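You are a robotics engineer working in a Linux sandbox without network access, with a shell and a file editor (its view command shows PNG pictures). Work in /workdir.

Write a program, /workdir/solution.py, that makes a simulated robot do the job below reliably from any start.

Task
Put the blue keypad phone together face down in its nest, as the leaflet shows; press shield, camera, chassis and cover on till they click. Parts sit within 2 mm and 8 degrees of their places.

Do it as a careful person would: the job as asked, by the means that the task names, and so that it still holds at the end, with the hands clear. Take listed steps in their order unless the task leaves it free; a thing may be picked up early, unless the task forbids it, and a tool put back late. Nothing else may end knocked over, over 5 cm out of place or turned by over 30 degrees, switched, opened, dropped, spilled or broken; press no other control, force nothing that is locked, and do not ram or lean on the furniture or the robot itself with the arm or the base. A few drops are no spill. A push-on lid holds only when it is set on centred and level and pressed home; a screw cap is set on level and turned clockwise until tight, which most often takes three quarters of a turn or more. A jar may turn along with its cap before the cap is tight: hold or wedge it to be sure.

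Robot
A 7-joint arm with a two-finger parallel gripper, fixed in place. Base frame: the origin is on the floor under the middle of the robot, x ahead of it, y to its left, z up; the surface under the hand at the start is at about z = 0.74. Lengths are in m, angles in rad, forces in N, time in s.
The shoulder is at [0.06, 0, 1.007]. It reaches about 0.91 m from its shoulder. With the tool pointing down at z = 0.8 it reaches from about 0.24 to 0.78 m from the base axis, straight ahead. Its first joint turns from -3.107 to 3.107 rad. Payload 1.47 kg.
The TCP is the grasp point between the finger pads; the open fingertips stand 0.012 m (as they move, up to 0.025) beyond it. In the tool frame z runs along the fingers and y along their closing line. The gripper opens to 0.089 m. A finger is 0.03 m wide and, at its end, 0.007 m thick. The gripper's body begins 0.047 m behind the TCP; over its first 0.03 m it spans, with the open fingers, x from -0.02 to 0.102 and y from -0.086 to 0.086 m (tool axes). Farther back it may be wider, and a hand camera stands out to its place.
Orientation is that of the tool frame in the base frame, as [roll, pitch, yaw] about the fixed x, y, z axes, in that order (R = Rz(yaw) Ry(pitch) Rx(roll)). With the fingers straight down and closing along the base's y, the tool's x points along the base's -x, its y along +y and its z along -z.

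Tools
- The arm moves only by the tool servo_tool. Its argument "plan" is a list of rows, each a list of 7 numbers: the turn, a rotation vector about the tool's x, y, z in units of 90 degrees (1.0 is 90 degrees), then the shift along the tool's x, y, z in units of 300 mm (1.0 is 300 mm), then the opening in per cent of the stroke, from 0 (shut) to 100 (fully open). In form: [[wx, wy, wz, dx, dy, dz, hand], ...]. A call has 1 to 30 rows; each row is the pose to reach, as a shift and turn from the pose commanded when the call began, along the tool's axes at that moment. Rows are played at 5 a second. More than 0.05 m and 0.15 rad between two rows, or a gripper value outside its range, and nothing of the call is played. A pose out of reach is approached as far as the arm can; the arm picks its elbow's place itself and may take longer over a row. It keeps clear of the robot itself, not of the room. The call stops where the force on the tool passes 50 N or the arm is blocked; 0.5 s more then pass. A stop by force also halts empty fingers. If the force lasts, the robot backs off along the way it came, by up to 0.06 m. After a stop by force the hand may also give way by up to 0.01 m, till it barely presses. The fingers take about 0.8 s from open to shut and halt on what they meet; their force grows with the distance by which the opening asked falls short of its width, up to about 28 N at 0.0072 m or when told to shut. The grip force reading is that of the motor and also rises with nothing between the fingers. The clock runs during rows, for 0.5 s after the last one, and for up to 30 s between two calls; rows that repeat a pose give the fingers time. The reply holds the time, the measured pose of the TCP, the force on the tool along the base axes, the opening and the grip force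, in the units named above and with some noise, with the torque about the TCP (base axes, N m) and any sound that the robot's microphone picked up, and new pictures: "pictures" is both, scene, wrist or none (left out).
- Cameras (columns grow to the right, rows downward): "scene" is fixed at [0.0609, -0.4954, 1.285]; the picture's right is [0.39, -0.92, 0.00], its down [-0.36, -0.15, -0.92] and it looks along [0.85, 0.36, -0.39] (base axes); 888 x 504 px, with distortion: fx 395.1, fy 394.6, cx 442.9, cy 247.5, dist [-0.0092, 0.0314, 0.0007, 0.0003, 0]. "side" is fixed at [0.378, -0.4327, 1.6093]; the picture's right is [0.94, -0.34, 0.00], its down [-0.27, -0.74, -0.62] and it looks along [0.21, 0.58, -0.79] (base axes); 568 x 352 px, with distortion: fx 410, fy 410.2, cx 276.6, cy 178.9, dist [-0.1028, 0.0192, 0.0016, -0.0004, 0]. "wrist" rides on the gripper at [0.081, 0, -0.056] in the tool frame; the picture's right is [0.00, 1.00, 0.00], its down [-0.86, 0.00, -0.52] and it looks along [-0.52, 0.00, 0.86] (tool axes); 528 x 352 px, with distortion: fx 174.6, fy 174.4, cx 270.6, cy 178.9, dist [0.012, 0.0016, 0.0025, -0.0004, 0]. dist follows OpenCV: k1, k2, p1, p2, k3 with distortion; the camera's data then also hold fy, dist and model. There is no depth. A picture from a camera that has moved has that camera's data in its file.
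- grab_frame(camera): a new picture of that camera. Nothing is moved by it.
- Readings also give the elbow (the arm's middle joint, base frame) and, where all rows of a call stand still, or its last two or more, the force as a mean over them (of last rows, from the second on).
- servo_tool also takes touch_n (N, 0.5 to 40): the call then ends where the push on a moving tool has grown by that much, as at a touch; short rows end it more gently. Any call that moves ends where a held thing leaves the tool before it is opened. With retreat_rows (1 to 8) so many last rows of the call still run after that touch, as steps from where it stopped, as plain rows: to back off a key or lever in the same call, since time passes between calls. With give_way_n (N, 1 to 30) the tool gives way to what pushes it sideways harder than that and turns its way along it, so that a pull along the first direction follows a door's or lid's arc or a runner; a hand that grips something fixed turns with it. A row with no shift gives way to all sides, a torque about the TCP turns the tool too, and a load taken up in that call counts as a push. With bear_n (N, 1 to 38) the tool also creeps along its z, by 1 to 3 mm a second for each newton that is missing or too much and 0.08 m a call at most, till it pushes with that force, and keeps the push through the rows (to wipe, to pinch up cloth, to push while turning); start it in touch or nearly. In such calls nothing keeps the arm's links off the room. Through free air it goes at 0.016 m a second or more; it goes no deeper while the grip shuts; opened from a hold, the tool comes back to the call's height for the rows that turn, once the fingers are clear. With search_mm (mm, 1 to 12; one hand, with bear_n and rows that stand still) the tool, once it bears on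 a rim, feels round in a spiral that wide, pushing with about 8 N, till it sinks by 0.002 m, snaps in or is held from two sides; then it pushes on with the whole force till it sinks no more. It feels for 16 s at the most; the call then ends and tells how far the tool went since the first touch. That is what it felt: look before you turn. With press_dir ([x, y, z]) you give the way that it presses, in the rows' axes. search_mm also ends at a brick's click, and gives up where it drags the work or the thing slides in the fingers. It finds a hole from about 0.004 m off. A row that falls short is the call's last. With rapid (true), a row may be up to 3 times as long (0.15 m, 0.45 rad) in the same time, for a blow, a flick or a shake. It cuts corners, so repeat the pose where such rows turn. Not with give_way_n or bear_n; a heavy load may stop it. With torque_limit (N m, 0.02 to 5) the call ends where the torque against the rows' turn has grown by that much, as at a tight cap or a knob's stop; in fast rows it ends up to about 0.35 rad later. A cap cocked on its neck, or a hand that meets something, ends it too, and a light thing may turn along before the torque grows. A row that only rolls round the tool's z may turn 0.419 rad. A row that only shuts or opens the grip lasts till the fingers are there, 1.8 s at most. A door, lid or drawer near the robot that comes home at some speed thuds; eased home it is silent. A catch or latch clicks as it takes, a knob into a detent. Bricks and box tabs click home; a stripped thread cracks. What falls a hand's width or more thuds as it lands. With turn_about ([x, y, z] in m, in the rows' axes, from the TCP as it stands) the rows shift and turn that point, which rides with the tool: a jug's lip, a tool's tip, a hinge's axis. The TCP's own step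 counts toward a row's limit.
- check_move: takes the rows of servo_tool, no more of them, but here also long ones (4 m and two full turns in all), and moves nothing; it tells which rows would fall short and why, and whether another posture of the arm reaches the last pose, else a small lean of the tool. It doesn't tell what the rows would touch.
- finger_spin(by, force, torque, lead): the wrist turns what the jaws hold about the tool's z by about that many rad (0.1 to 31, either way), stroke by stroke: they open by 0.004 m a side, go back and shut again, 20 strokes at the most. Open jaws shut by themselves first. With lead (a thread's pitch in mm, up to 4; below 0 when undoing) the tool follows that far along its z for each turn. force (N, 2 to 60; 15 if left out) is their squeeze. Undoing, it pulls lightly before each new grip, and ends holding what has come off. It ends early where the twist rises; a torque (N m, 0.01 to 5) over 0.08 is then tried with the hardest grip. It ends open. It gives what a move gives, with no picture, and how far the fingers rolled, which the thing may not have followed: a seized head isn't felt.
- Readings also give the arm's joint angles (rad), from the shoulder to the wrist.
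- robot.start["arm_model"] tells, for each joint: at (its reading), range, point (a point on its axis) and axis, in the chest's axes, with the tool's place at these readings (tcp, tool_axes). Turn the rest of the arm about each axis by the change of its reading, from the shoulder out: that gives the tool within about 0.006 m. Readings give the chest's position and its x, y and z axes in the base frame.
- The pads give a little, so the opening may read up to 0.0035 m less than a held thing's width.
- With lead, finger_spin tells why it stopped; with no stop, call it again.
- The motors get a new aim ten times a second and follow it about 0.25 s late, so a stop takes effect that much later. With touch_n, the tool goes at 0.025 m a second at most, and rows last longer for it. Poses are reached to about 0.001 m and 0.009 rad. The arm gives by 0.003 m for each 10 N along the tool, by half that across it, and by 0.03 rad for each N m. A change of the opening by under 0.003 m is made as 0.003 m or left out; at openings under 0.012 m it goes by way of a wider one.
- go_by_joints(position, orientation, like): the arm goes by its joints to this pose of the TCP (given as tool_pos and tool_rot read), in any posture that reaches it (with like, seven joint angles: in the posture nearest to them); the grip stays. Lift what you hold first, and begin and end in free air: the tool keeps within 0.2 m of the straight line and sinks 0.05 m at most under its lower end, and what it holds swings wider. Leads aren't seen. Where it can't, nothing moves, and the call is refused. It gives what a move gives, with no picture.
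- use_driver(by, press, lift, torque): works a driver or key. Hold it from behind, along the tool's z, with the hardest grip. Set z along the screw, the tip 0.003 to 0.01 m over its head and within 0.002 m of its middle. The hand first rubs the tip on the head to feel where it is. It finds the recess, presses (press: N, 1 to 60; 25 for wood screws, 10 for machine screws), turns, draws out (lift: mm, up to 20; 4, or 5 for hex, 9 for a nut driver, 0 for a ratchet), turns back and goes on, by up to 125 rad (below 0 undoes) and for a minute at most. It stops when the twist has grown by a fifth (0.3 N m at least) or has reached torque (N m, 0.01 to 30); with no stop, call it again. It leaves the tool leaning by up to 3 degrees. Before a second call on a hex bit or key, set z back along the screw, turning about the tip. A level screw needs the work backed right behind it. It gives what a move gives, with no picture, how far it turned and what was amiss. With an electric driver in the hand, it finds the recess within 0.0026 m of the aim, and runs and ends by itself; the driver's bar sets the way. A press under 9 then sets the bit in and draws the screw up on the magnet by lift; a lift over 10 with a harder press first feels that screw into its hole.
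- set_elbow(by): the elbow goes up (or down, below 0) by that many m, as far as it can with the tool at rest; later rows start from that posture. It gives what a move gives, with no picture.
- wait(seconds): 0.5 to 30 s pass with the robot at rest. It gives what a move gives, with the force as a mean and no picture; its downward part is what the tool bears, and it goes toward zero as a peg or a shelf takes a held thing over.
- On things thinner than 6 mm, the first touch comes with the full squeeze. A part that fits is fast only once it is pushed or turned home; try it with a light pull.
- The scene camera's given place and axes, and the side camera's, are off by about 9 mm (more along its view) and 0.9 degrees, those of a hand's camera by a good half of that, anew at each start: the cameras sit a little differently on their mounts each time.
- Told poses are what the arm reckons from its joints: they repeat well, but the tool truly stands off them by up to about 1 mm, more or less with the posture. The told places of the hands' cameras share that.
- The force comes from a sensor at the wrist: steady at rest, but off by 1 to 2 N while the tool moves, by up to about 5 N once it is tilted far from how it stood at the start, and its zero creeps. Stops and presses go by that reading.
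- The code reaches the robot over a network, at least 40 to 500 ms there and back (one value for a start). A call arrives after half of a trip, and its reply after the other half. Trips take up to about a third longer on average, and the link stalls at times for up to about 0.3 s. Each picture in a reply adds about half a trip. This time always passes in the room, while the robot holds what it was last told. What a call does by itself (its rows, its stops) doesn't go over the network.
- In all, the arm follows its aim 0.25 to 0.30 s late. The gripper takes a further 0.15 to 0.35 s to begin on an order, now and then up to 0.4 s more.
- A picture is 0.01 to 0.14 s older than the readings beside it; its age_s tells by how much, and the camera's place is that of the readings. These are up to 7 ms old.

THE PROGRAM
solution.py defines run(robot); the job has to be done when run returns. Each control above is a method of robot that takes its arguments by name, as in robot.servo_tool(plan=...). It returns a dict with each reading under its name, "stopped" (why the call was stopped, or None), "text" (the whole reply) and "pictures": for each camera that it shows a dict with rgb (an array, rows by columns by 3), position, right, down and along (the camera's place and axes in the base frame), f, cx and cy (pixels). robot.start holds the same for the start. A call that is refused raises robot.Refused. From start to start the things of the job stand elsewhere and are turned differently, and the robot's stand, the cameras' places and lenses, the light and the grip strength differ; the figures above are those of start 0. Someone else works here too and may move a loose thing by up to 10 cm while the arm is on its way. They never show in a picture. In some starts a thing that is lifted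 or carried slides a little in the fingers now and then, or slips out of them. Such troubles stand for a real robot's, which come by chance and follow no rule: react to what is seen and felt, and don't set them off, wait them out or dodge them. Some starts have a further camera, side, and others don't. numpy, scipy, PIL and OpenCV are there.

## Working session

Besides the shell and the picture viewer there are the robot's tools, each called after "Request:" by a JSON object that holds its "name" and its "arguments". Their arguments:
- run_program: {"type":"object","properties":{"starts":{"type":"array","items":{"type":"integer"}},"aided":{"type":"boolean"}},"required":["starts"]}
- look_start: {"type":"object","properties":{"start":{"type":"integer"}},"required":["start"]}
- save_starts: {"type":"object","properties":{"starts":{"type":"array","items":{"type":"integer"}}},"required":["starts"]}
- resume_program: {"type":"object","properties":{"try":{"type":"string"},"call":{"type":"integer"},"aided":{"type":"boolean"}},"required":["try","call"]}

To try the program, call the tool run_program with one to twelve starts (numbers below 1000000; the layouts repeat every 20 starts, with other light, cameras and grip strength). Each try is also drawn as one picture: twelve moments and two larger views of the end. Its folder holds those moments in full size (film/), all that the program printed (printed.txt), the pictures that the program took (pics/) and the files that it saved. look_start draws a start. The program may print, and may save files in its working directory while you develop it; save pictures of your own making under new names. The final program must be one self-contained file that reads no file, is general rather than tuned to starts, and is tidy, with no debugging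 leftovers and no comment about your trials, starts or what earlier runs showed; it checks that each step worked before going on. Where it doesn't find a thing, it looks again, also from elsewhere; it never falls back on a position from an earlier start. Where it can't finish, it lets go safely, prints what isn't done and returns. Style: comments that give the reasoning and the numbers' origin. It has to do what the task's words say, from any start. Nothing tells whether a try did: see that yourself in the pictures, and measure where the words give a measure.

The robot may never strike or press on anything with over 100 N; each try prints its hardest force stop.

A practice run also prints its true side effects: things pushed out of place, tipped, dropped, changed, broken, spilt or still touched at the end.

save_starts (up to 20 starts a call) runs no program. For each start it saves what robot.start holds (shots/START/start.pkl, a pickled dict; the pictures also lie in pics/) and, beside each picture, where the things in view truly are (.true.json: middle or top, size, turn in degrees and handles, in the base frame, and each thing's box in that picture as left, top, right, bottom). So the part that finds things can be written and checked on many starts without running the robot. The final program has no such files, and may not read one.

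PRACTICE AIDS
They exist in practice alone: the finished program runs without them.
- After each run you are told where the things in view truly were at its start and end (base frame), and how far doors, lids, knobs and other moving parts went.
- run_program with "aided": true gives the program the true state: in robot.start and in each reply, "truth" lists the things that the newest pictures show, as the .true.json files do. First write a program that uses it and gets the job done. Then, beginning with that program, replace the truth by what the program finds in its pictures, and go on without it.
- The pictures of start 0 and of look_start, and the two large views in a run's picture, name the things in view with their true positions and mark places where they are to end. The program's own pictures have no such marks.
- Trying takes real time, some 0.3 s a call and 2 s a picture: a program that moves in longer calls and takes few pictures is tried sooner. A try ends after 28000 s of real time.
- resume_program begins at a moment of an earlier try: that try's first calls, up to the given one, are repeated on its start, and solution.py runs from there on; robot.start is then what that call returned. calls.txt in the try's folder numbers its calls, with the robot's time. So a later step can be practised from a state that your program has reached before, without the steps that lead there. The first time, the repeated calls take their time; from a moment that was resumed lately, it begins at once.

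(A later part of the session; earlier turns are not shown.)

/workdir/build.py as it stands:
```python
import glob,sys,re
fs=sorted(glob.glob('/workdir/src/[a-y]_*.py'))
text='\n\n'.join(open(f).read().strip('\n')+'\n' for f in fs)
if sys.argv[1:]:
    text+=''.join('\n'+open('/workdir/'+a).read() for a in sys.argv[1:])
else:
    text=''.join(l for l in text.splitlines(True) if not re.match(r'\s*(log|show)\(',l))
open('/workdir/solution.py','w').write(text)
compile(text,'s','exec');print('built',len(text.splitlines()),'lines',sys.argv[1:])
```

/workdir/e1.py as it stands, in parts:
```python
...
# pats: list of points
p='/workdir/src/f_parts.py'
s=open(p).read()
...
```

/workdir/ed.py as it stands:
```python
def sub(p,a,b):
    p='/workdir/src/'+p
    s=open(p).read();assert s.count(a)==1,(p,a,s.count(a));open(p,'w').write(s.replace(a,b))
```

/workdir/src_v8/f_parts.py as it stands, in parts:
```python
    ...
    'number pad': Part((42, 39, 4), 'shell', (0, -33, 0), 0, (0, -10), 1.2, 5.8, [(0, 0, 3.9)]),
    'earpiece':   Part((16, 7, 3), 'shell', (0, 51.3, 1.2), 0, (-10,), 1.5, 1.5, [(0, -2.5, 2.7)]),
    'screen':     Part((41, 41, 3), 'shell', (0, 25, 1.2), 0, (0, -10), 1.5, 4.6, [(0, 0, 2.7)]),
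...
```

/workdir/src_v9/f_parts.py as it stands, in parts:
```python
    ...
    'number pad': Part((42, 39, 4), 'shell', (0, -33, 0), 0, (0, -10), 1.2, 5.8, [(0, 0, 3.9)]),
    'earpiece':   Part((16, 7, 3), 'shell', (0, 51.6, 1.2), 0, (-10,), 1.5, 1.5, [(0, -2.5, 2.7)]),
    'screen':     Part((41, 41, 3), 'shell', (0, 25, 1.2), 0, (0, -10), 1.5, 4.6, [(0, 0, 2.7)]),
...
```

```bash
cd /workdir; python st.py 059; grep -h END runs/059*/log.txt | sed 's/\*//g;s/menupad/m/;s/numberpad/n/' | cut -c1-260; grep 'MOVED' runs/059*/log.txt | cut -c10-110
```

```text
059_start144
059_start145
059_start146
059_start147
059_start148 | earpiece:#144 !! rub [-2.8 -0.17 0. ] 0.02 | earpiece:#153 !! rub [-3.7 -0.16 0. ] 0.01 | earpiece:#162 !! rub [-4.6 -0.2 0. ] 0.04 | earpiece:#171 !! rub [-4.24 -0.36 0. ] 0.04
059_start149
059_start152
059_start155
059_start156
059_start299 | number pad:#122 !! skim 0.93 [ 0.71 -0.71 -0. ] | camera:#299 !! square [-0.1 -0.1 -0.2] [-0.02 0.05 -0.08 0. ]
number pad spot>=0.81 next<=0.54 close>=0.85 slant>=0.90 seat>=0.90 whole>=0.70 off 0.60/0.95 pat -0.22..1.38 
camera     spot>=0.83 next<=0.58 close>=0.76 slant>=0.86 seat>=0.61 whole>=0.63 off 0.30/0.45 pat 1.18..1.48 [13, 13, 13, 13, 13, 13, 13, 18, 18, 18]
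earpiece   spot>=0.82 next<=0.56 close>=0.82 slant>=0.82 seat>=0.86 whole>=0.80 off 0.55/1.81 pat -0.36..1.40 
screen     spot>=0.85 next<=0.39 close>=0.86 slant>=0.83 seat>=0.73 whole>=0.80 off 0.52/1.02 pat -0.46..0.06 
torch      spot>=0.84 next<=0.59 close>=0.81 slant>=0.88 seat>=0.96 whole>=0.54 off 0.32/1.03 pat -0.54..0.03 
speaker    spot>=0.74 next<=0.45 close>=0.83 slant>=0.88 seat>=0.74 whole>=0.57 off 0.50/1.23 pat -0.12..0.16 
board      spot>=0.66 next<=0.38 close>=0.73 slant>=0.57 seat>=0.67 whole>=0.82 off 0.58/0.97 pat -0.39..0.22 
cover      spot>=0.63 next<=0.34 close>=0.60 slant>=0.60 seat>=0.48 whole>=0.62 off 0.78/1.73 pat 0.92..1.51 [18, 18, 18, 18, 18, 23, 23, 28, 28, 28]
battery    spot>=0.72 next<=0.55 close>=0.75 slant>=0.72 seat>=0.82 whole>=0.64 off 0.41/0.69 pat -0.31..0.22 
motor      spot>=0.57 next<=0.51 close>=0.76 slant>=0.41 seat>=0.88 whole>=0.56 off 0.29/0.59 pat -0.34..0.08 
chassis    spot>=0.72 next<=0.38 close>=0.78 slant>=0.77 seat>=0.58 whole>=0.70 off 0.65/0.99 pat 1.00..1.38 [23, 23, 23, 28, 28, 28, 28, 28, 33, 33]
SIM        spot>=0.60 next<=0.30 close>=0.75 slant>=0.76 seat>=0.81 whole>=0.61 off 0.41/0.67 pat -0.10..0.33 
menu pad   spot>=0.58 next<=0.43 close>=0.63 slant>=0.64 seat>=0.92 whole>=0.63 off 0.30/0.64 pat -0.12..0.27 
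shield     spot>=0.63 next<=0.50 close>=0.64 slant>=0.72 seat>=0.80 whole>=0.64 off 0.24/0.49 pat 1.20..1.63 [18, 18, 18, 18, 18, 23, 23, 28, 28, 28]
shell      spot>=0.51 next<=0.40 close>=0.70 slant>=0.65 seat>=0.65 whole>=0.00 off 0.45/0.64 pat 0.06..0.39 
#547 END m[1,-5,2,0]n[1,-33,2,0]earpiece[0,52,3,0]screen[0,25,3,0]board[0,0,6,0]shield[0,27,7,0]camera[0,47,8,0]torch[16,46,8,0]SIM[1,-9,6,0]speaker[0,-47,8,0]motor[-14,47,7,0]chassis[0,0,7,0]battery[1,-9,11,0]
#515 END m[0,-6,2,0]n[0,-34,2,0]earpiece[-1,51,3,0]screen[0,24,3,0]board[0,-1,6,0]shield[0,26,7,0]camera[0,46,8,0]motor[-16,46,7,0]torch[14,46,8,0]SIM[-1,-10,6,0]speaker[0,-47,8,0]chassis[0,0,7,0]battery[0,-9,11,0]
#523 END m[0,-6,2,0]n[-1,-33,2,0]earpiece[0,52,3,0]screen[0,25,3,0]board[0,0,6,0]shield[0,27,7,0]camera[0,47,8,0]motor[-15,46,7,0]torch[15,46,8,0]SIM[0,-10,6,0]speaker[0,-47,8,0]chassis[0,0,7,0]battery[0,-8,11,0]
#577 END m[0,-6,2,0]n[1,-33,2,0]earpiece[1,52,3,0]screen[1,25,3,0]board[1,-1,6,0]shield[0,27,7,0]camera[0,47,8,0]motor[-14,48,7,0]torch[16,48,8,0]SIM[1,-9,6,0]speaker[0,-47,8,0]chassis[0,0,7,0]battery[1,-9,11,0]
#572 END m[0,-5,2,0]n[0,-33,2,0]earpiece[1,51,3,0]screen[1,24,3,0]board[1,-1,6,0]shield[1,26,7,0]camera[1,46,8,0]motor[-14,46,7,0]torch[15,46,8,0]SIM[0,-8,6,0]speaker[1,-47,8,0]chassis[0,0,7,0]battery[0,-9,11,0]
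#532 END m[1,-5,2,0]n[0,-33,2,0]earpiece[1,51,3,0]screen[0,25,3,0]board[0,0,6,0]shield[0,27,7,0]camera[1,47,8,0]motor[-15,47,7,0]torch[16,47,8,0]SIM[1,-9,6,0]speaker[0,-46,8,0]chassis[0,0,7,0]battery[0,-9,11,0]
#531 END m[0,-6,2,0]n[0,-34,2,0]earpiece[-1,52,3,0]screen[0,24,3,0]board[0,0,6,0]shield[0,27,7,0]camera[0,47,8,0]SIM[-1,-9,6,0]speaker[-1,-46,8,0]motor[-16,46,7,0]torch[13,46,8,0]chassis[0,0,7,0]battery[0,-8,11,0]
#544 END m[1,-5,2,0]n[1,-33,2,0]earpiece[-1,52,3,0]screen[1,25,3,0]board[1,-1,6,0]shield[0,27,7,0]camera[0,47,8,0]SIM[1,-9,6,0]speaker[0,-47,8,0]motor[-16,47,7,0]torch[14,47,8,0]chassis[0,0,7,0]battery[0,-8,11,0]
#532 END m[0,-6,2,0]n[0,-34,2,0]earpiece[0,51,3,0]screen[0,24,3,0]board[0,0,6,0]shield[0,27,7,0]camera[0,47,8,0]motor[-16,47,7,0]SIM[0,-8,6,0]speaker[0,-45,8,0]torch[15,47,8,0]chassis[0,0,7,0]battery[0,-8,11,0]
#542 END m[0,-6,2,0]n[0,-34,2,0]earpiece[0,52,3,0]screen[1,25,3,0]board[-1,-1,6,0]shield[0,27,7,0]camera[0,47,8,0]motor[-15,46,7,0]torch[15,46,8,0]SIM[-1,-9,6,0]speaker[-1,-47,8,0]chassis[0,0,7,0]battery[-1,-9,11,0]
start147/log.txt:#487   !! MOVED motor* [-14.85  45.96   7.     0.  ] -> [-14.14  48.08   7.     0.  
start147/log.txt:#487   !! MOVED torch* [14.85 45.96  8.    0.  ] -> [15.56 48.08  8.    0.  ]
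start148/log.txt:#500   !! MOVED SIM* [  1. -10.   6.   0.] -> [-0. -8.  6.  0.]
```

```bash
cd /workdir; sed -n '/INSTALL earpiece/,/INSTALL screen/p' runs/059_start148/log.txt | grep -E 'RESULT|PAT|rub|whole|release|Hitch' | cut -c1-120;for d in runs/059*; do echo -n "${d:5} "; sed -n '/INSTALL earpiece/,/INSTALL screen/p' $d/log.txt | grep -E 'RESULT|PAT' | sed -E 's/.*RESULT \S+ (\[[^]]*\]).*tilt ([0-9]+).*/\1 t\2/; s/.*PAT (\S+) (\S+).*/P\1(\2)/' | tr -s ' ' | tr '\n' ' ' | cut -c1-100; done
```

```text
#122   whole 0.84 1.00 [ 0.33 -0.14 -0.05] in nest [0.09 0.29 0.32]
#134   before release [690.67 -2.76 761.46 -89.60°] 16.00 18.40
#139   whole 0.82 1.00 [-0.36 -0.02  0.  ] in nest [-0.27  0.27  0.32]
#139   RESULT 0.90 [-0.1   1.81 -0.02] 1.81 TRUE [693, -3] yaw -90.0 tilt 18 z [755, 760]
#144   PAT 1.52 0.12 [-0.3  0.   2.2]
#144   !! rub [-2.8  -0.17  0.  ] 0.02
#148   whole 0.82 1.00 [ 0.17  0.07 -0.  ] in nest [-0.1   0.34  0.32]
#148   RESULT 0.89 [-0.06  1.7  -0.01] 1.70 TRUE [693, -3] yaw -90.0 tilt 17 z [755, 760]
#153   PAT 1.46 0.12 [-0.3 -0.3  2.2]
#153   !! rub [-3.7  -0.16  0.  ] 0.01
#157   whole 0.83 1.00 [ 0.    0.15 -0.03] in nest [-0.1   0.49  0.29]
#157   RESULT 0.88 [-0.06  1.6  -0.04] 1.61 TRUE [693, -3] yaw -90.0 tilt 17 z [755, 760]
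#162   PAT 1.25 0.12 [-0.5 -0.1  1.7]
#162   !! rub [-4.6 -0.2  0. ] 0.04
#166   whole 0.83 1.00 [ 0.18 -0.07 -0.06] in nest [0.07 0.42 0.22]
#166   RESULT 0.88 [-0.1   1.25 -0.04] 1.26 TRUE [692, -3] yaw -90.0 tilt 16 z [755, 760]
#171   PAT 1.32 0.12 [ 0.  -0.1  1.9]
#171   !! rub [-4.24 -0.36  0.  ] 0.04
#175   whole 0.83 1.00 [ 0.07 -0.01 -0.11] in nest [0.15 0.41 0.12]
#175   RESULT 0.91 [-0.17 -0.21  0.03] 0.22 TRUE [691, -3] yaw -90.0 tilt 0 z [755, 758]
#180   PAT -0.07 0.12 [ 0.1 -0.2  1.9]
059_start144 [-0.49 0.65 -0.23] t0 P0.01(0.07) 
059_start145 [-0.43 0.46 0.1 ] t0 P0.26(0.31) 
059_start146 [-0.19 0.27 0.05] t0 P-0.15(0.10) 
059_start147 [-0.45 0.48 -0.9 ] t0 P-0.16(0.20) 
059_start148 [-0.1 1.81 -0.02] t18 P1.52(0.12) [-0.06 1.7 -0.01] t17 P1.46(0.12) [-0.06 1.6 -0.04] t17 P1.25(0.12
059_start149 [ 0.05 -0.05 -0.08] t0 P-0.28(0.04) 
059_start152 [-0.55 0.75 0.35] t0 P-0.13(0.08) [-0.15 -0.1 0.68] t0 
059_start155 [-0.17 0.58 -1.67] t0 P-0.12(0.14) [-0.4 0.29 -1.15] t0 
059_start156 [0.36 0.5 0.08] t0 P-0.09(0.12) 
059_start299 [0.2 0.39 0.67] t0 P-0.03(0.23) 
```

```bash
cd /workdir && PYTHONPATH=. python - <<'E'
from ed import sub
sub('f_parts.py',"(0, 51.6, 1.2)","(0, 51.3, 1.2)")
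E
python build.py && rm -rf src_v10 && cp -r src src_v10 && cp solution.py final_v10.py; grep -nE '^\s*(log|show)\(|truth|pickle|open\(|start ?[0-9]|trial|run [0-9]' solution.py; grep -n 'print(' solution.py; sed -n '/def sight_nest/,/def calibrate/p;/    def press/,/def sim_astray/p' solution.py
```

```text
built 1377 lines []
1253:            # ends of a long push fit are seen only to 2 mm or so, but its click tells the truth.
1342:                print(f'{name}: {why}; taking it off again')
1345:                print(f'{name}: {why}; trying again')
1375:        print(f'Not done: {why}. Still to be fitted:', ', '.join(n for n in PARTS if n not in job.placed))
    def sight_nest(view, around, radius, turn):
        """The nest scores over 0.55, other things on the bench about 0.3 at most."""
        for T in [P for _, P in search(view, NEST, TABLE, around, radius, turn)] + [around]:
            f = fit([view], NEST, T, TABLE, spread=(20, 20, 20, 1e-4, 1e-4, 0.3), coarse=7)
            if f.score * f.seen > 0.48:
                return f.pose
        return None

    def calibrate(self):
    def press(self):
        """Presses harder step by step till the click, and lets up again."""
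        arm, heard = self.arm, self.arm.clicks
        for force in range(8, 39, 5):
            arm.bear(force)
            if arm.clicks > heard:
                break
        for lighter in np.linspace(np.clip(arm.force[2], 2, force), 2, 2 + force // 10)[1:]:
            arm.bear(lighter)

    def sim_astray(self, view, T):
```

Request:
{"name": "run_program", "arguments": {"starts": [160,161,162,163,164,165,166,167,168,169]}}

```text
start 160: the program ran to its end; ended at 1114 s after 535 calls; force stops 0; side effects: none; picture: runs/060_start160/film.png
truly, at the start (base frame, m): blue front shell middle [0.614, 0.213, 0.756], turned -86.0 degrees; white number pad middle [0.716, -0.116, 0.755], turned -106.0 degrees; green menu pad middle [0.591, -0.007, 0.755], turned -106.0 degrees; long green board middle [0.601, 0.388, 0.754], turned -86.0 degrees; small screen module middle [0.737, -0.044, 0.754], turned -106.0 degrees; white torch module middle [0.633, -0.126, 0.755], turned -106.0 degrees; ringer speaker middle [0.571, -0.079, 0.755], turned -106.0 degrees; yellow sim card middle [0.551, -0.148, 0.753], turned -106.0 degrees; small grey battery middle [0.746, 0.23, 0.756], turned -86.0 degrees; steel board shield middle [0.695, -0.19, 0.755], turned -106.0 degrees; rear chassis middle [0.607, 0.3, 0.757], turned -86.0 degrees; blue battery cover middle [0.736, 0.36, 0.756], turned 4.0 degrees
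truly, at the end (base frame, m): blue front shell middle [0.639, 0.097, 0.757], turned -90.0 degrees; white number pad middle [0.605, 0.097, 0.756], turned -90.0 degrees; green menu pad middle [0.633, 0.097, 0.756], turned -90.0 degrees; long green board middle [0.638, 0.097, 0.76], turned -90.0 degrees; small screen module middle [0.663, 0.097, 0.757], turned -90.0 degrees; white torch module middle [0.685, 0.082, 0.762], turned -90.0 degrees; ringer speaker middle [0.592, 0.097, 0.762], turned -90.0 degrees; yellow sim card middle [0.629, 0.097, 0.76], turned -90.0 degrees; small grey battery middle [0.63, 0.097, 0.765], turned -89.0 degrees; steel board shield middle [0.665, 0.097, 0.761], turned -90.0 degrees; rear chassis middle [0.639, 0.097, 0.761], turned -90.0 degrees; blue battery cover middle [0.639, 0.097, 0.766], turned -90.0 degrees; module rest middle [0.646, -0.101, 0.746], turned -106.0 degrees; housing rest middle [0.662, 0.304, 0.746], turned -86.0 degrees; leaflet middle [0.911, 0.125, 0.873], turned -91.0 degrees

start 161: the program ran to its end; ended at 1060 s after 526 calls; force stops 0; side effects: none; picture: runs/060_start161/film.png
truly, at the start (base frame, m): blue front shell middle [0.33, 0.544, 0.756], turned -52.0 degrees; white number pad middle [0.716, 0.377, 0.755], turned -52.0 degrees; green menu pad middle [0.554, 0.341, 0.755], turned -52.0 degrees; long green board middle [0.221, 0.682, 0.754], turned -52.0 degrees; small screen module middle [0.67, 0.437, 0.754], turned -52.0 degrees; black earpiece middle [0.61, 0.388, 0.754], turned -52.0 degrees; ringer speaker middle [0.6, 0.282, 0.755], turned -52.0 degrees; yellow sim card middle [0.644, 0.225, 0.753], turned -52.0 degrees; small grey battery middle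 [0.429, 0.633, 0.756], turned -52.0 degrees; steel board shield middle [0.763, 0.316, 0.755], turned -52.0 degrees; rear chassis middle [0.275, 0.613, 0.757], turned -52.0 degrees; blue battery cover middle [0.348, 0.735, 0.756], turned 38.0 degrees; module rest middle [0.662, 0.329, 0.746], turned -52.0 degrees; housing rest middle [0.318, 0.647, 0.746], turned -52.0 degrees
truly, at the end (base frame, m): blue front shell middle [0.489, 0.485, 0.757], turned -45.0 degrees; white number pad middle [0.465, 0.461, 0.756], turned -45.0 degrees; green menu pad middle [0.485, 0.481, 0.756], turned -45.0 degrees; long green board middle [0.489, 0.485, 0.76], turned -45.0 degrees; small screen module middle [0.507, 0.502, 0.757], turned -45.0 degrees; ringer speaker middle [0.457, 0.452, 0.762], turned -45.0 degrees; yellow sim card middle [0.483, 0.479, 0.76], turned -45.0 degrees; small grey battery middle [0.483, 0.479, 0.765], turned -45.0 degrees; steel board shield middle [0.508, 0.504, 0.761], turned -46.0 degrees; rear chassis middle [0.489, 0.485, 0.761], turned -45.0 degrees; blue battery cover middle [0.489, 0.485, 0.766], turned -45.0 degrees; module rest middle [0.662, 0.329, 0.746], turned -52.0 degrees; housing rest middle [0.318, 0.647, 0.746], turned -52.0 degrees; leaflet middle [0.668, 0.699, 0.873], turned -43.0 degrees

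start 162: the program ran to its end; ended at 1246 s after 523 calls; force stops 0; side effects: none; picture: runs/060_start162/film.png
truly, at the start (base frame, m): blue front shell middle [0.5, 0.221, 0.756], turned -81.0 degrees; white number pad middle [0.707, -0.095, 0.755], turned -78.0 degrees; green menu pad middle [0.546, -0.057, 0.755], turned -78.0 degrees; long green board middle [0.473, 0.395, 0.754], turned -81.0 degrees; small screen module middle [0.692, -0.021, 0.754], turned -78.0 degrees; black earpiece middle [0.617, -0.039, 0.754], turned -78.0 degrees; white torch module middle [0.639, -0.143, 0.755], turned -78.0 degrees; coin motor middle [0.649, -0.194, 0.755], turned -78.0 degrees; ringer speaker middle [0.561, -0.13, 0.755], turned -78.0 degrees; yellow sim card middle [0.576, -0.201, 0.753], turned -78.0 degrees; small grey battery middle [0.63, 0.249, 0.756], turned -81.0 degrees; steel board shield middle [0.723, -0.17, 0.755], turned -78.0 degrees; square camera middle [0.628, -0.091, 0.755], turned -78.0 degrees; rear chassis middle [0.486, 0.308, 0.757], turned -81.0 degrees; blue battery cover middle [0.61, 0.377, 0.756], turned 9.0 degrees; housing rest middle [0.54, 0.316, 0.746], turned -81.0 degrees
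truly, at the end (base frame, m): blue front shell middle [0.639, 0.097, 0.757], turned -90.0 degrees; white number pad middle [0.605, 0.097, 0.756], turned -90.0 degrees; green menu pad middle [0.633, 0.097, 0.756], turned -90.0 degrees; long green board middle [0.638, 0.096, 0.76], turned -90.0 degrees; small screen module middle [0.663, 0.097, 0.757], turned -90.0 degrees; white torch module middle [0.685, 0.081, 0.762], turned -90.0 degrees; coin motor middle [0.685, 0.111, 0.761], turned -89.0 degrees; ringer speaker middle [0.592, 0.096, 0.762], turned -90.0 degrees; yellow sim card middle [0.63, 0.097, 0.76], turned -90.0 degrees; small grey battery middle [0.63, 0.097, 0.765], turned -90.0 degrees; steel board shield middle [0.665, 0.096, 0.761], turned -89.0 degrees; rear chassis middle [0.639, 0.097, 0.761], turned -90.0 degrees; blue battery cover middle [0.639, 0.097, 0.766], turned -90.0 degrees; module rest middle [0.638, -0.114, 0.746], turned -78.0 degrees; housing rest middle [0.54, 0.316, 0.746], turned -81.0 degrees; leaflet middle [0.899, 0.082, 0.873], turned -92.0 degrees

start 163: the program ran to its end; ended at 993 s after 532 calls; force stops 0; side effects: none; picture: runs/060_start163/film.png
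truly, at the start (base frame, m): blue front shell middle [0.583, 0.22, 0.756], turned -90.0 degrees; white number pad middle [0.729, -0.087, 0.755], turned -77.0 degrees; green menu pad middle [0.567, -0.053, 0.755], turned -77.0 degrees; long green board middle [0.583, 0.396, 0.754], turned -90.0 degrees; small screen module middle [0.712, -0.014, 0.754], turned -77.0 degrees; ringer speaker middle [0.584, -0.126, 0.755], turned -77.0 degrees; yellow sim card middle [0.6, -0.196, 0.753], turned -77.0 degrees; small grey battery middle [0.716, 0.228, 0.756], turned -90.0 degrees; steel board shield middle [0.746, -0.162, 0.755], turned -77.0 degrees; rear chassis middle [0.583, 0.308, 0.757], turned -90.0 degrees; blue battery cover middle [0.716, 0.358, 0.756], turned 0.0 degrees; module rest middle [0.66, -0.108, 0.746], turned -77.0 degrees; ribbed rest middle [0.659, -0.403, 0.745], turned -90.0 degrees
truly, at the end (base frame, m): blue front shell middle [0.639, 0.096, 0.757], turned -90.0 degrees; white number pad middle [0.605, 0.096, 0.756], turned -90.0 degrees; green menu pad middle [0.633, 0.096, 0.756], turned -90.0 degrees; long green board middle [0.639, 0.096, 0.76], turned -90.0 degrees; small screen module middle [0.663, 0.097, 0.757], turned -90.0 degrees; ringer speaker middle [0.592, 0.097, 0.762], turned -90.0 degrees; yellow sim card middle [0.63, 0.097, 0.76], turned -90.0 degrees; small grey battery middle [0.63, 0.096, 0.765], turned -90.0 degrees; steel board shield middle [0.666, 0.096, 0.761], turned -90.0 degrees; rear chassis middle [0.639, 0.096, 0.761], turned -90.0 degrees; blue battery cover middle [0.639, 0.096, 0.766], turned -90.0 degrees; module rest middle [0.66, -0.108, 0.746], turned -77.0 degrees; housing rest middle [0.638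, 0.308, 0.746], turned -90.0 degrees; leaflet middle [0.923, 0.172, 0.873], turned -87.0 degrees

start 164: the program ran to its end; ended at 1221 s after 547 calls; force stops 0; side effects: none; picture: runs/060_start164/film.png
truly, at the start (base frame, m): blue front shell middle [0.283, 0.554, 0.756], turned -42.0 degrees; white number pad middle [0.581, 0.466, 0.755], turned -26.0 degrees; green menu pad middle [0.452, 0.361, 0.755], turned -26.0 degrees; long green board middle [0.152, 0.673, 0.754], turned -42.0 degrees; small screen module middle [0.513, 0.498, 0.754], turned -26.0 degrees; black earpiece middle [0.481, 0.428, 0.754], turned -26.0 degrees; white torch module middle [0.577, 0.382, 0.755], turned -26.0 degrees; coin motor middle [0.624, 0.359, 0.755], turned -26.0 degrees; ringer speaker middle [0.52, 0.329, 0.755], turned -26.0 degrees; yellow sim card middle [0.585, 0.297, 0.753], turned -26.0 degrees; small grey battery middle [0.366, 0.658, 0.756], turned -42.0 degrees; steel board shield middle [0.65, 0.432, 0.755], turned -26.0 degrees; square camera middle [0.529, 0.405, 0.755], turned -26.0 degrees; rear chassis middle [0.217, 0.614, 0.757], turned -42.0 degrees; blue battery cover middle [0.27, 0.746, 0.756], turned 48.0 degrees
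truly, at the end (base frame, m): blue front shell middle [0.419, 0.555, 0.757], turned -45.0 degrees; white number pad middle [0.395, 0.532, 0.756], turned -45.0 degrees; green menu pad middle [0.415, 0.552, 0.756], turned -45.0 degrees; long green board middle [0.419, 0.555, 0.76], turned -45.0 degrees; small screen module middle [0.437, 0.573, 0.757], turned -45.0 degrees; black earpiece middle [0.455, 0.592, 0.757], turned -45.0 degrees; white torch module middle [0.463, 0.578, 0.762], turned -45.0 degrees; coin motor middle [0.441, 0.6, 0.761], turned -37.0 degrees; ringer speaker middle [0.387, 0.523, 0.762], turned -45.0 degrees; yellow sim card middle [0.412, 0.549, 0.76], turned -45.0 degrees; small grey battery middle [0.412, 0.549, 0.765], turned -45.0 degrees; steel board shield middle [0.438, 0.574, 0.761], turned -44.0 degrees; square camera middle [0.452, 0.589, 0.762], turned -45.0 degrees; rear chassis middle [0.419, 0.555, 0.761], turned -45.0 degrees; blue battery cover middle [0.419, 0.555, 0.766], turned -45.0 degrees; module rest middle [0.554, 0.399, 0.746], turned -26.0 degrees

start 165: the program ran to its end; ended at 1125 s after 512 calls; force stops 0; side effects: none; picture: runs/060_start165/film.png
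truly, at the start (base frame, m): blue front shell middle [0.566, 0.183, 0.756], turned -96.0 degrees; white number pad middle [0.753, -0.127, 0.755], turned -90.0 degrees; green menu pad middle [0.603, -0.057, 0.755], turned -90.0 degrees; long green board middle [0.584, 0.358, 0.754], turned -96.0 degrees; small screen module middle [0.753, -0.052, 0.754], turned -90.0 degrees; black earpiece middle [0.676, -0.054, 0.754], turned -90.0 degrees; white torch module middle [0.675, -0.16, 0.755], turned -90.0 degrees; coin motor middle [0.675, -0.212, 0.755], turned -90.0 degrees; ringer speaker middle [0.603, -0.132, 0.755], turned -90.0 degrees; yellow sim card middle [0.602, -0.204, 0.753], turned -90.0 degrees; small grey battery middle [0.699, 0.177, 0.756], turned -96.0 degrees; steel board shield middle [0.752, -0.204, 0.755], turned -90.0 degrees; square camera middle [0.676, -0.107, 0.755], turned -90.0 degrees; rear chassis middle [0.575, 0.27, 0.757], turned -96.0 degrees; blue battery cover middle [0.713, 0.306, 0.756], turned -6.0 degrees; housing rest middle [0.63, 0.264, 0.746], turned -96.0 degrees
truly, at the end (base frame, m): blue front shell middle [0.639, 0.046, 0.757], turned -90.0 degrees; white number pad middle [0.605, 0.046, 0.756], turned -90.0 degrees; green menu pad middle [0.633, 0.046, 0.756], turned -90.0 degrees; long green board middle [0.638, 0.046, 0.76], turned -90.0 degrees; small screen module middle [0.664, 0.046, 0.757], turned -90.0 degrees; black earpiece middle [0.69, 0.046, 0.757], turned -90.0 degrees; white torch module middle [0.685, 0.031, 0.762], turned -90.0 degrees; coin motor middle [0.685, 0.061, 0.761], turned -92.0 degrees; ringer speaker middle [0.592, 0.046, 0.762], turned -90.0 degrees; yellow sim card middle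 [0.629, 0.046, 0.76], turned -91.0 degrees; small grey battery middle [0.629, 0.046, 0.765], turned -90.0 degrees; steel board shield middle [0.665, 0.046, 0.761], turned -92.0 degrees; square camera middle [0.685, 0.046, 0.762], turned -90.0 degrees; rear chassis middle [0.639, 0.046, 0.761], turned -90.0 degrees; blue battery cover middle [0.639, 0.046, 0.766], turned -90.0 degrees; module rest middle [0.681, -0.132, 0.746], turned -90.0 degrees

start 166: the program ran to its end; ended at 1181 s after 545 calls; force stops 0; side effects: none; picture: runs/060_start166/film.png
truly, at the start (base frame, m): blue front shell middle [0.263, 0.562, 0.756], turned -65.0 degrees; white number pad middle [0.614, 0.436, 0.755], turned -35.0 degrees; green menu pad middle [0.47, 0.354, 0.755], turned -35.0 degrees; long green board middle [0.19, 0.722, 0.754], turned -65.0 degrees; small screen module middle [0.553, 0.479, 0.754], turned -35.0 degrees; black earpiece middle [0.51, 0.416, 0.754], turned -35.0 degrees; white torch module middle [0.596, 0.354, 0.755], turned -35.0 degrees; ringer speaker middle [0.531, 0.311, 0.755], turned -35.0 degrees; yellow sim card middle [0.589, 0.269, 0.753], turned -35.0 degrees; small grey battery middle [0.381, 0.625, 0.756], turned -65.0 degrees; steel board shield middle [0.677, 0.391, 0.755], turned -35.0 degrees; square camera middle [0.553, 0.385, 0.755], turned -35.0 degrees; rear chassis middle [0.226, 0.642, 0.757], turned -65.0 degrees; blue battery cover middle [0.326, 0.743, 0.756], turned 25.0 degrees; module rest middle [0.576, 0.374, 0.746], turned -35.0 degrees
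truly, at the end (base frame, m): blue front shell middle [0.453, 0.521, 0.757], turned -45.0 degrees; white number pad middle [0.43, 0.497, 0.756], turned -45.0 degrees; green menu pad middle [0.45, 0.517, 0.756], turned -45.0 degrees; long green board middle [0.453, 0.521, 0.76], turned -45.0 degrees; small screen module middle [0.471, 0.539, 0.757], turned -45.0 degrees; ringer speaker middle [0.421, 0.489, 0.762], turned -45.0 degrees; yellow sim card middle [0.447, 0.515, 0.76], turned -45.0 degrees; small grey battery middle [0.447, 0.514, 0.765], turned -45.0 degrees; steel board shield middle [0.473, 0.54, 0.761], turned -43.0 degrees; rear chassis middle [0.453, 0.521, 0.761], turned -45.0 degrees; blue battery cover middle [0.453, 0.521, 0.766], turned -45.0 degrees; module rest middle [0.576, 0.374, 0.746], turned -35.0 degrees; housing rest middle [0.276, 0.665, 0.746], turned -65.0 degrees; leaflet middle [0.595, 0.78, 0.873], turned -44.0 degrees

start 167: the program ran to its end; ended at 1193 s after 577 calls; force stops 0; side effects: none; picture: runs/060_start167/film.png
truly, at the start (base frame, m): blue front shell middle [0.412, 0.55, 0.756], turned -38.0 degrees; white number pad middle [0.73, 0.337, 0.755], turned -56.0 degrees; green menu pad middle [0.567, 0.312, 0.755], turned -56.0 degrees; long green board middle [0.272, 0.658, 0.754], turned -38.0 degrees; small screen module middle [0.689, 0.399, 0.754], turned -56.0 degrees; black earpiece middle [0.626, 0.355, 0.754], turned -56.0 degrees; white torch module middle [0.685, 0.267, 0.755], turned -56.0 degrees; coin motor middle [0.714, 0.224, 0.755], turned -56.0 degrees; ringer speaker middle [0.609, 0.25, 0.755], turned -56.0 degrees; yellow sim card middle [0.649, 0.19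, 0.753], turned -56.0 degrees; small grey battery middle [0.487, 0.66, 0.756], turned -38.0 degrees; steel board shield middle [0.773, 0.273, 0.755], turned -56.0 degrees; square camera middle [0.655, 0.311, 0.755], turned -56.0 degrees; rear chassis middle [0.342, 0.604, 0.757], turned -38.0 degrees; blue battery cover middle [0.384, 0.74, 0.756], turned 52.0 degrees; housing rest middle [0.376, 0.647, 0.746], turned -38.0 degrees
truly, at the end (base frame, m): blue front shell middle [0.524, 0.45, 0.757], turned -45.0 degrees; white number pad middle [0.5, 0.426, 0.756], turned -45.0 degrees; green menu pad middle [0.52, 0.446, 0.756], turned -44.0 degrees; long green board middle [0.524, 0.45, 0.76], turned -45.0 degrees; small screen module middle [0.541, 0.468, 0.757], turned -45.0 degrees; black earpiece middle [0.56, 0.487, 0.757], turned -45.0 degrees; white torch module middle [0.567, 0.473, 0.762], turned -45.0 degrees; coin motor middle [0.546, 0.494, 0.761], turned -44.0 degrees; ringer speaker middle [0.491, 0.417, 0.762], turned -45.0 degrees; yellow sim card middle [0.518, 0.444, 0.76], turned -45.0 degrees; small grey battery middle [0.518, 0.444, 0.765], turned -45.0 degrees; steel board shield middle [0.543, 0.469, 0.761], turned -45.0 degrees; square camera middle [0.557, 0.483, 0.762], turned -45.0 degrees; rear chassis middle [0.524, 0.45, 0.761], turned -45.0 degrees; blue battery cover middle [0.524, 0.45, 0.766], turned -45.0 degrees; module rest middle [0.673, 0.293, 0.746], turned -56.0 degrees

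start 168: the program ran to its end; ended at 971 s after 503 calls; force stops 0; side effects: none; picture: runs/060_start168/film.png
truly, at the start (base frame, m): blue front shell middle [0.545, 0.129, 0.756], turned -95.0 degrees; white number pad middle [0.615, -0.21, 0.755], turned -102.0 degrees; green menu pad middle [0.483, -0.11, 0.755], turned -102.0 degrees; long green board middle [0.559, 0.305, 0.754], turned -95.0 degrees; small screen module middle [0.631, -0.137, 0.754], turned -102.0 degrees; black earpiece middle [0.555, -0.123, 0.754], turned -102.0 degrees; white torch module middle [0.533, -0.226, 0.755], turned -102.0 degrees; coin motor middle [0.522, -0.277, 0.755], turned -102.0 degrees; ringer speaker middle [0.468, -0.184, 0.755], turned -102.0 degrees; yellow sim card middle [0.453, -0.254, 0.753], turned -102.0 degrees; small grey battery middle [0.678, 0.127, 0.756], turned -95.0 degrees; steel board shield middle [0.599, -0.286, 0.755], turned -102.0 degrees; square camera middle [0.544, -0.175, 0.755], turned -102.0 degrees; rear chassis middle [0.552, 0.217, 0.757], turned -95.0 degrees; blue battery cover middle [0.689, 0.256, 0.756], turned -5.0 degrees; housing rest middle [0.607, 0.213, 0.746], turned -95.0 degrees
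truly, at the end (base frame, m): blue front shell middle [0.639, -0.003, 0.757], turned -90.0 degrees; white number pad middle [0.605, -0.003, 0.756], turned -90.0 degrees; green menu pad middle [0.634, -0.003, 0.756], turned -90.0 degrees; long green board middle [0.639, -0.003, 0.76], turned -90.0 degrees; small screen module middle [0.664, -0.003, 0.757], turned -90.0 degrees; black earpiece middle [0.69, -0.003, 0.757], turned -90.0 degrees; white torch module middle [0.685, -0.018, 0.762], turned -90.0 degrees; coin motor middle [0.686, 0.012, 0.761], turned -89.0 degrees; ringer speaker middle [0.593, -0.003, 0.762], turned -90.0 degrees; yellow sim card middle [0.63, -0.003, 0.76], turned -90.0 degrees; small grey battery middle [0.63, -0.003, 0.765], turned -89.0 degrees; steel board shield middle [0.666, -0.003, 0.761], turned -91.0 degrees; square camera middle [0.686, -0.003, 0.762], turned -90.0 degrees; rear chassis middle [0.639, -0.003, 0.761], turned -90.0 degrees; blue battery cover middle [0.639, -0.003, 0.766], turned -90.0 degrees; module rest middle [0.544, -0.2, 0.746], turned -102.0 degrees

start 169: the program ran to its end; ended at 1078 s after 543 calls; force stops 0; side effects: none; picture: runs/060_start169/film.png
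truly, at the start (base frame, m): blue front shell middle [0.503, 0.007, 0.756], turned -83.0 degrees; white number pad middle [0.683, -0.311, 0.755], turned -82.0 degrees; green menu pad middle [0.525, -0.262, 0.755], turned -82.0 degrees; long green board middle [0.481, 0.182, 0.754], turned -83.0 degrees; small screen module middle [0.673, -0.237, 0.754], turned -82.0 degrees; black earpiece middle [0.597, -0.249, 0.754], turned -82.0 degrees; white torch module middle [0.611, -0.354, 0.755], turned -82.0 degrees; coin motor middle [0.618, -0.406, 0.755], turned -82.0 degrees; ringer speaker middle [0.535, -0.336, 0.755], turned -82.0 degrees; yellow sim card middle [0.545, -0.408, 0.753], turned -82.0 degrees; small grey battery middle [0.634, 0.032, 0.756], turned -83.0 degrees; steel board shield middle [0.693, -0.388, 0.755], turned -82.0 degrees; square camera middle [0.604, -0.302, 0.755], turned -82.0 degrees; rear chassis middle [0.492, 0.095, 0.757], turned -83.0 degrees; blue battery cover middle [0.618, 0.161, 0.756], turned 7.0 degrees; housing rest middle [0.547, 0.102, 0.746], turned -83.0 degrees
truly, at the end (base frame, m): blue front shell middle [0.639, -0.103, 0.757], turned -90.0 degrees; white number pad middle [0.606, -0.103, 0.756], turned -90.0 degrees; green menu pad middle [0.633, -0.103, 0.756], turned -90.0 degrees; long green board middle [0.639, -0.103, 0.76], turned -90.0 degrees; small screen module middle [0.664, -0.103, 0.757], turned -90.0 degrees; black earpiece middle [0.69, -0.103, 0.757], turned -90.0 degrees; white torch module middle [0.685, -0.118, 0.762], turned -90.0 degrees; coin motor middle [0.686, -0.088, 0.761], turned -89.0 degrees; ringer speaker middle [0.593, -0.103, 0.762], turned -90.0 degrees; yellow sim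 card middle [0.629, -0.103, 0.76], turned -90.0 degrees; small grey battery middle [0.63, -0.103, 0.765], turned -90.0 degrees; steel board shield middle [0.666, -0.103, 0.761], turned -90.0 degrees; square camera middle [0.686, -0.103, 0.762], turned -90.0 degrees; rear chassis middle [0.639, -0.103, 0.761], turned -90.0 degrees; blue battery cover middle [0.639, -0.103, 0.766], turned -90.0 degrees; housing rest middle [0.547, 0.102, 0.746], turned -83.0 degrees
```

```bash
cd /workdir && cmp solution.py final_v10.py && echo same && wc -l solution.py && ls runs | grep '^060' && ls runs/060_start160 runs/060_start160/film && ls runs/060_start160/pics | wc -l
```

```text
same
1377 solution.py
060_start160
060_start161
060_start162
060_start163
060_start164
060_start165
060_start166
060_start167
060_start168
060_start169
runs/060_start160:
calls.txt
film
film.png
pics
printed.txt
solution.py

runs/060_start160/film:
00_0s.png
01_39s.png
02_77s.png
03_128s.png
04_183s.png
05_257s.png
06_361s.png
07_501s.png
08_697s.png
09_815s.png
10_953s.png
11_1114s.png
196
```

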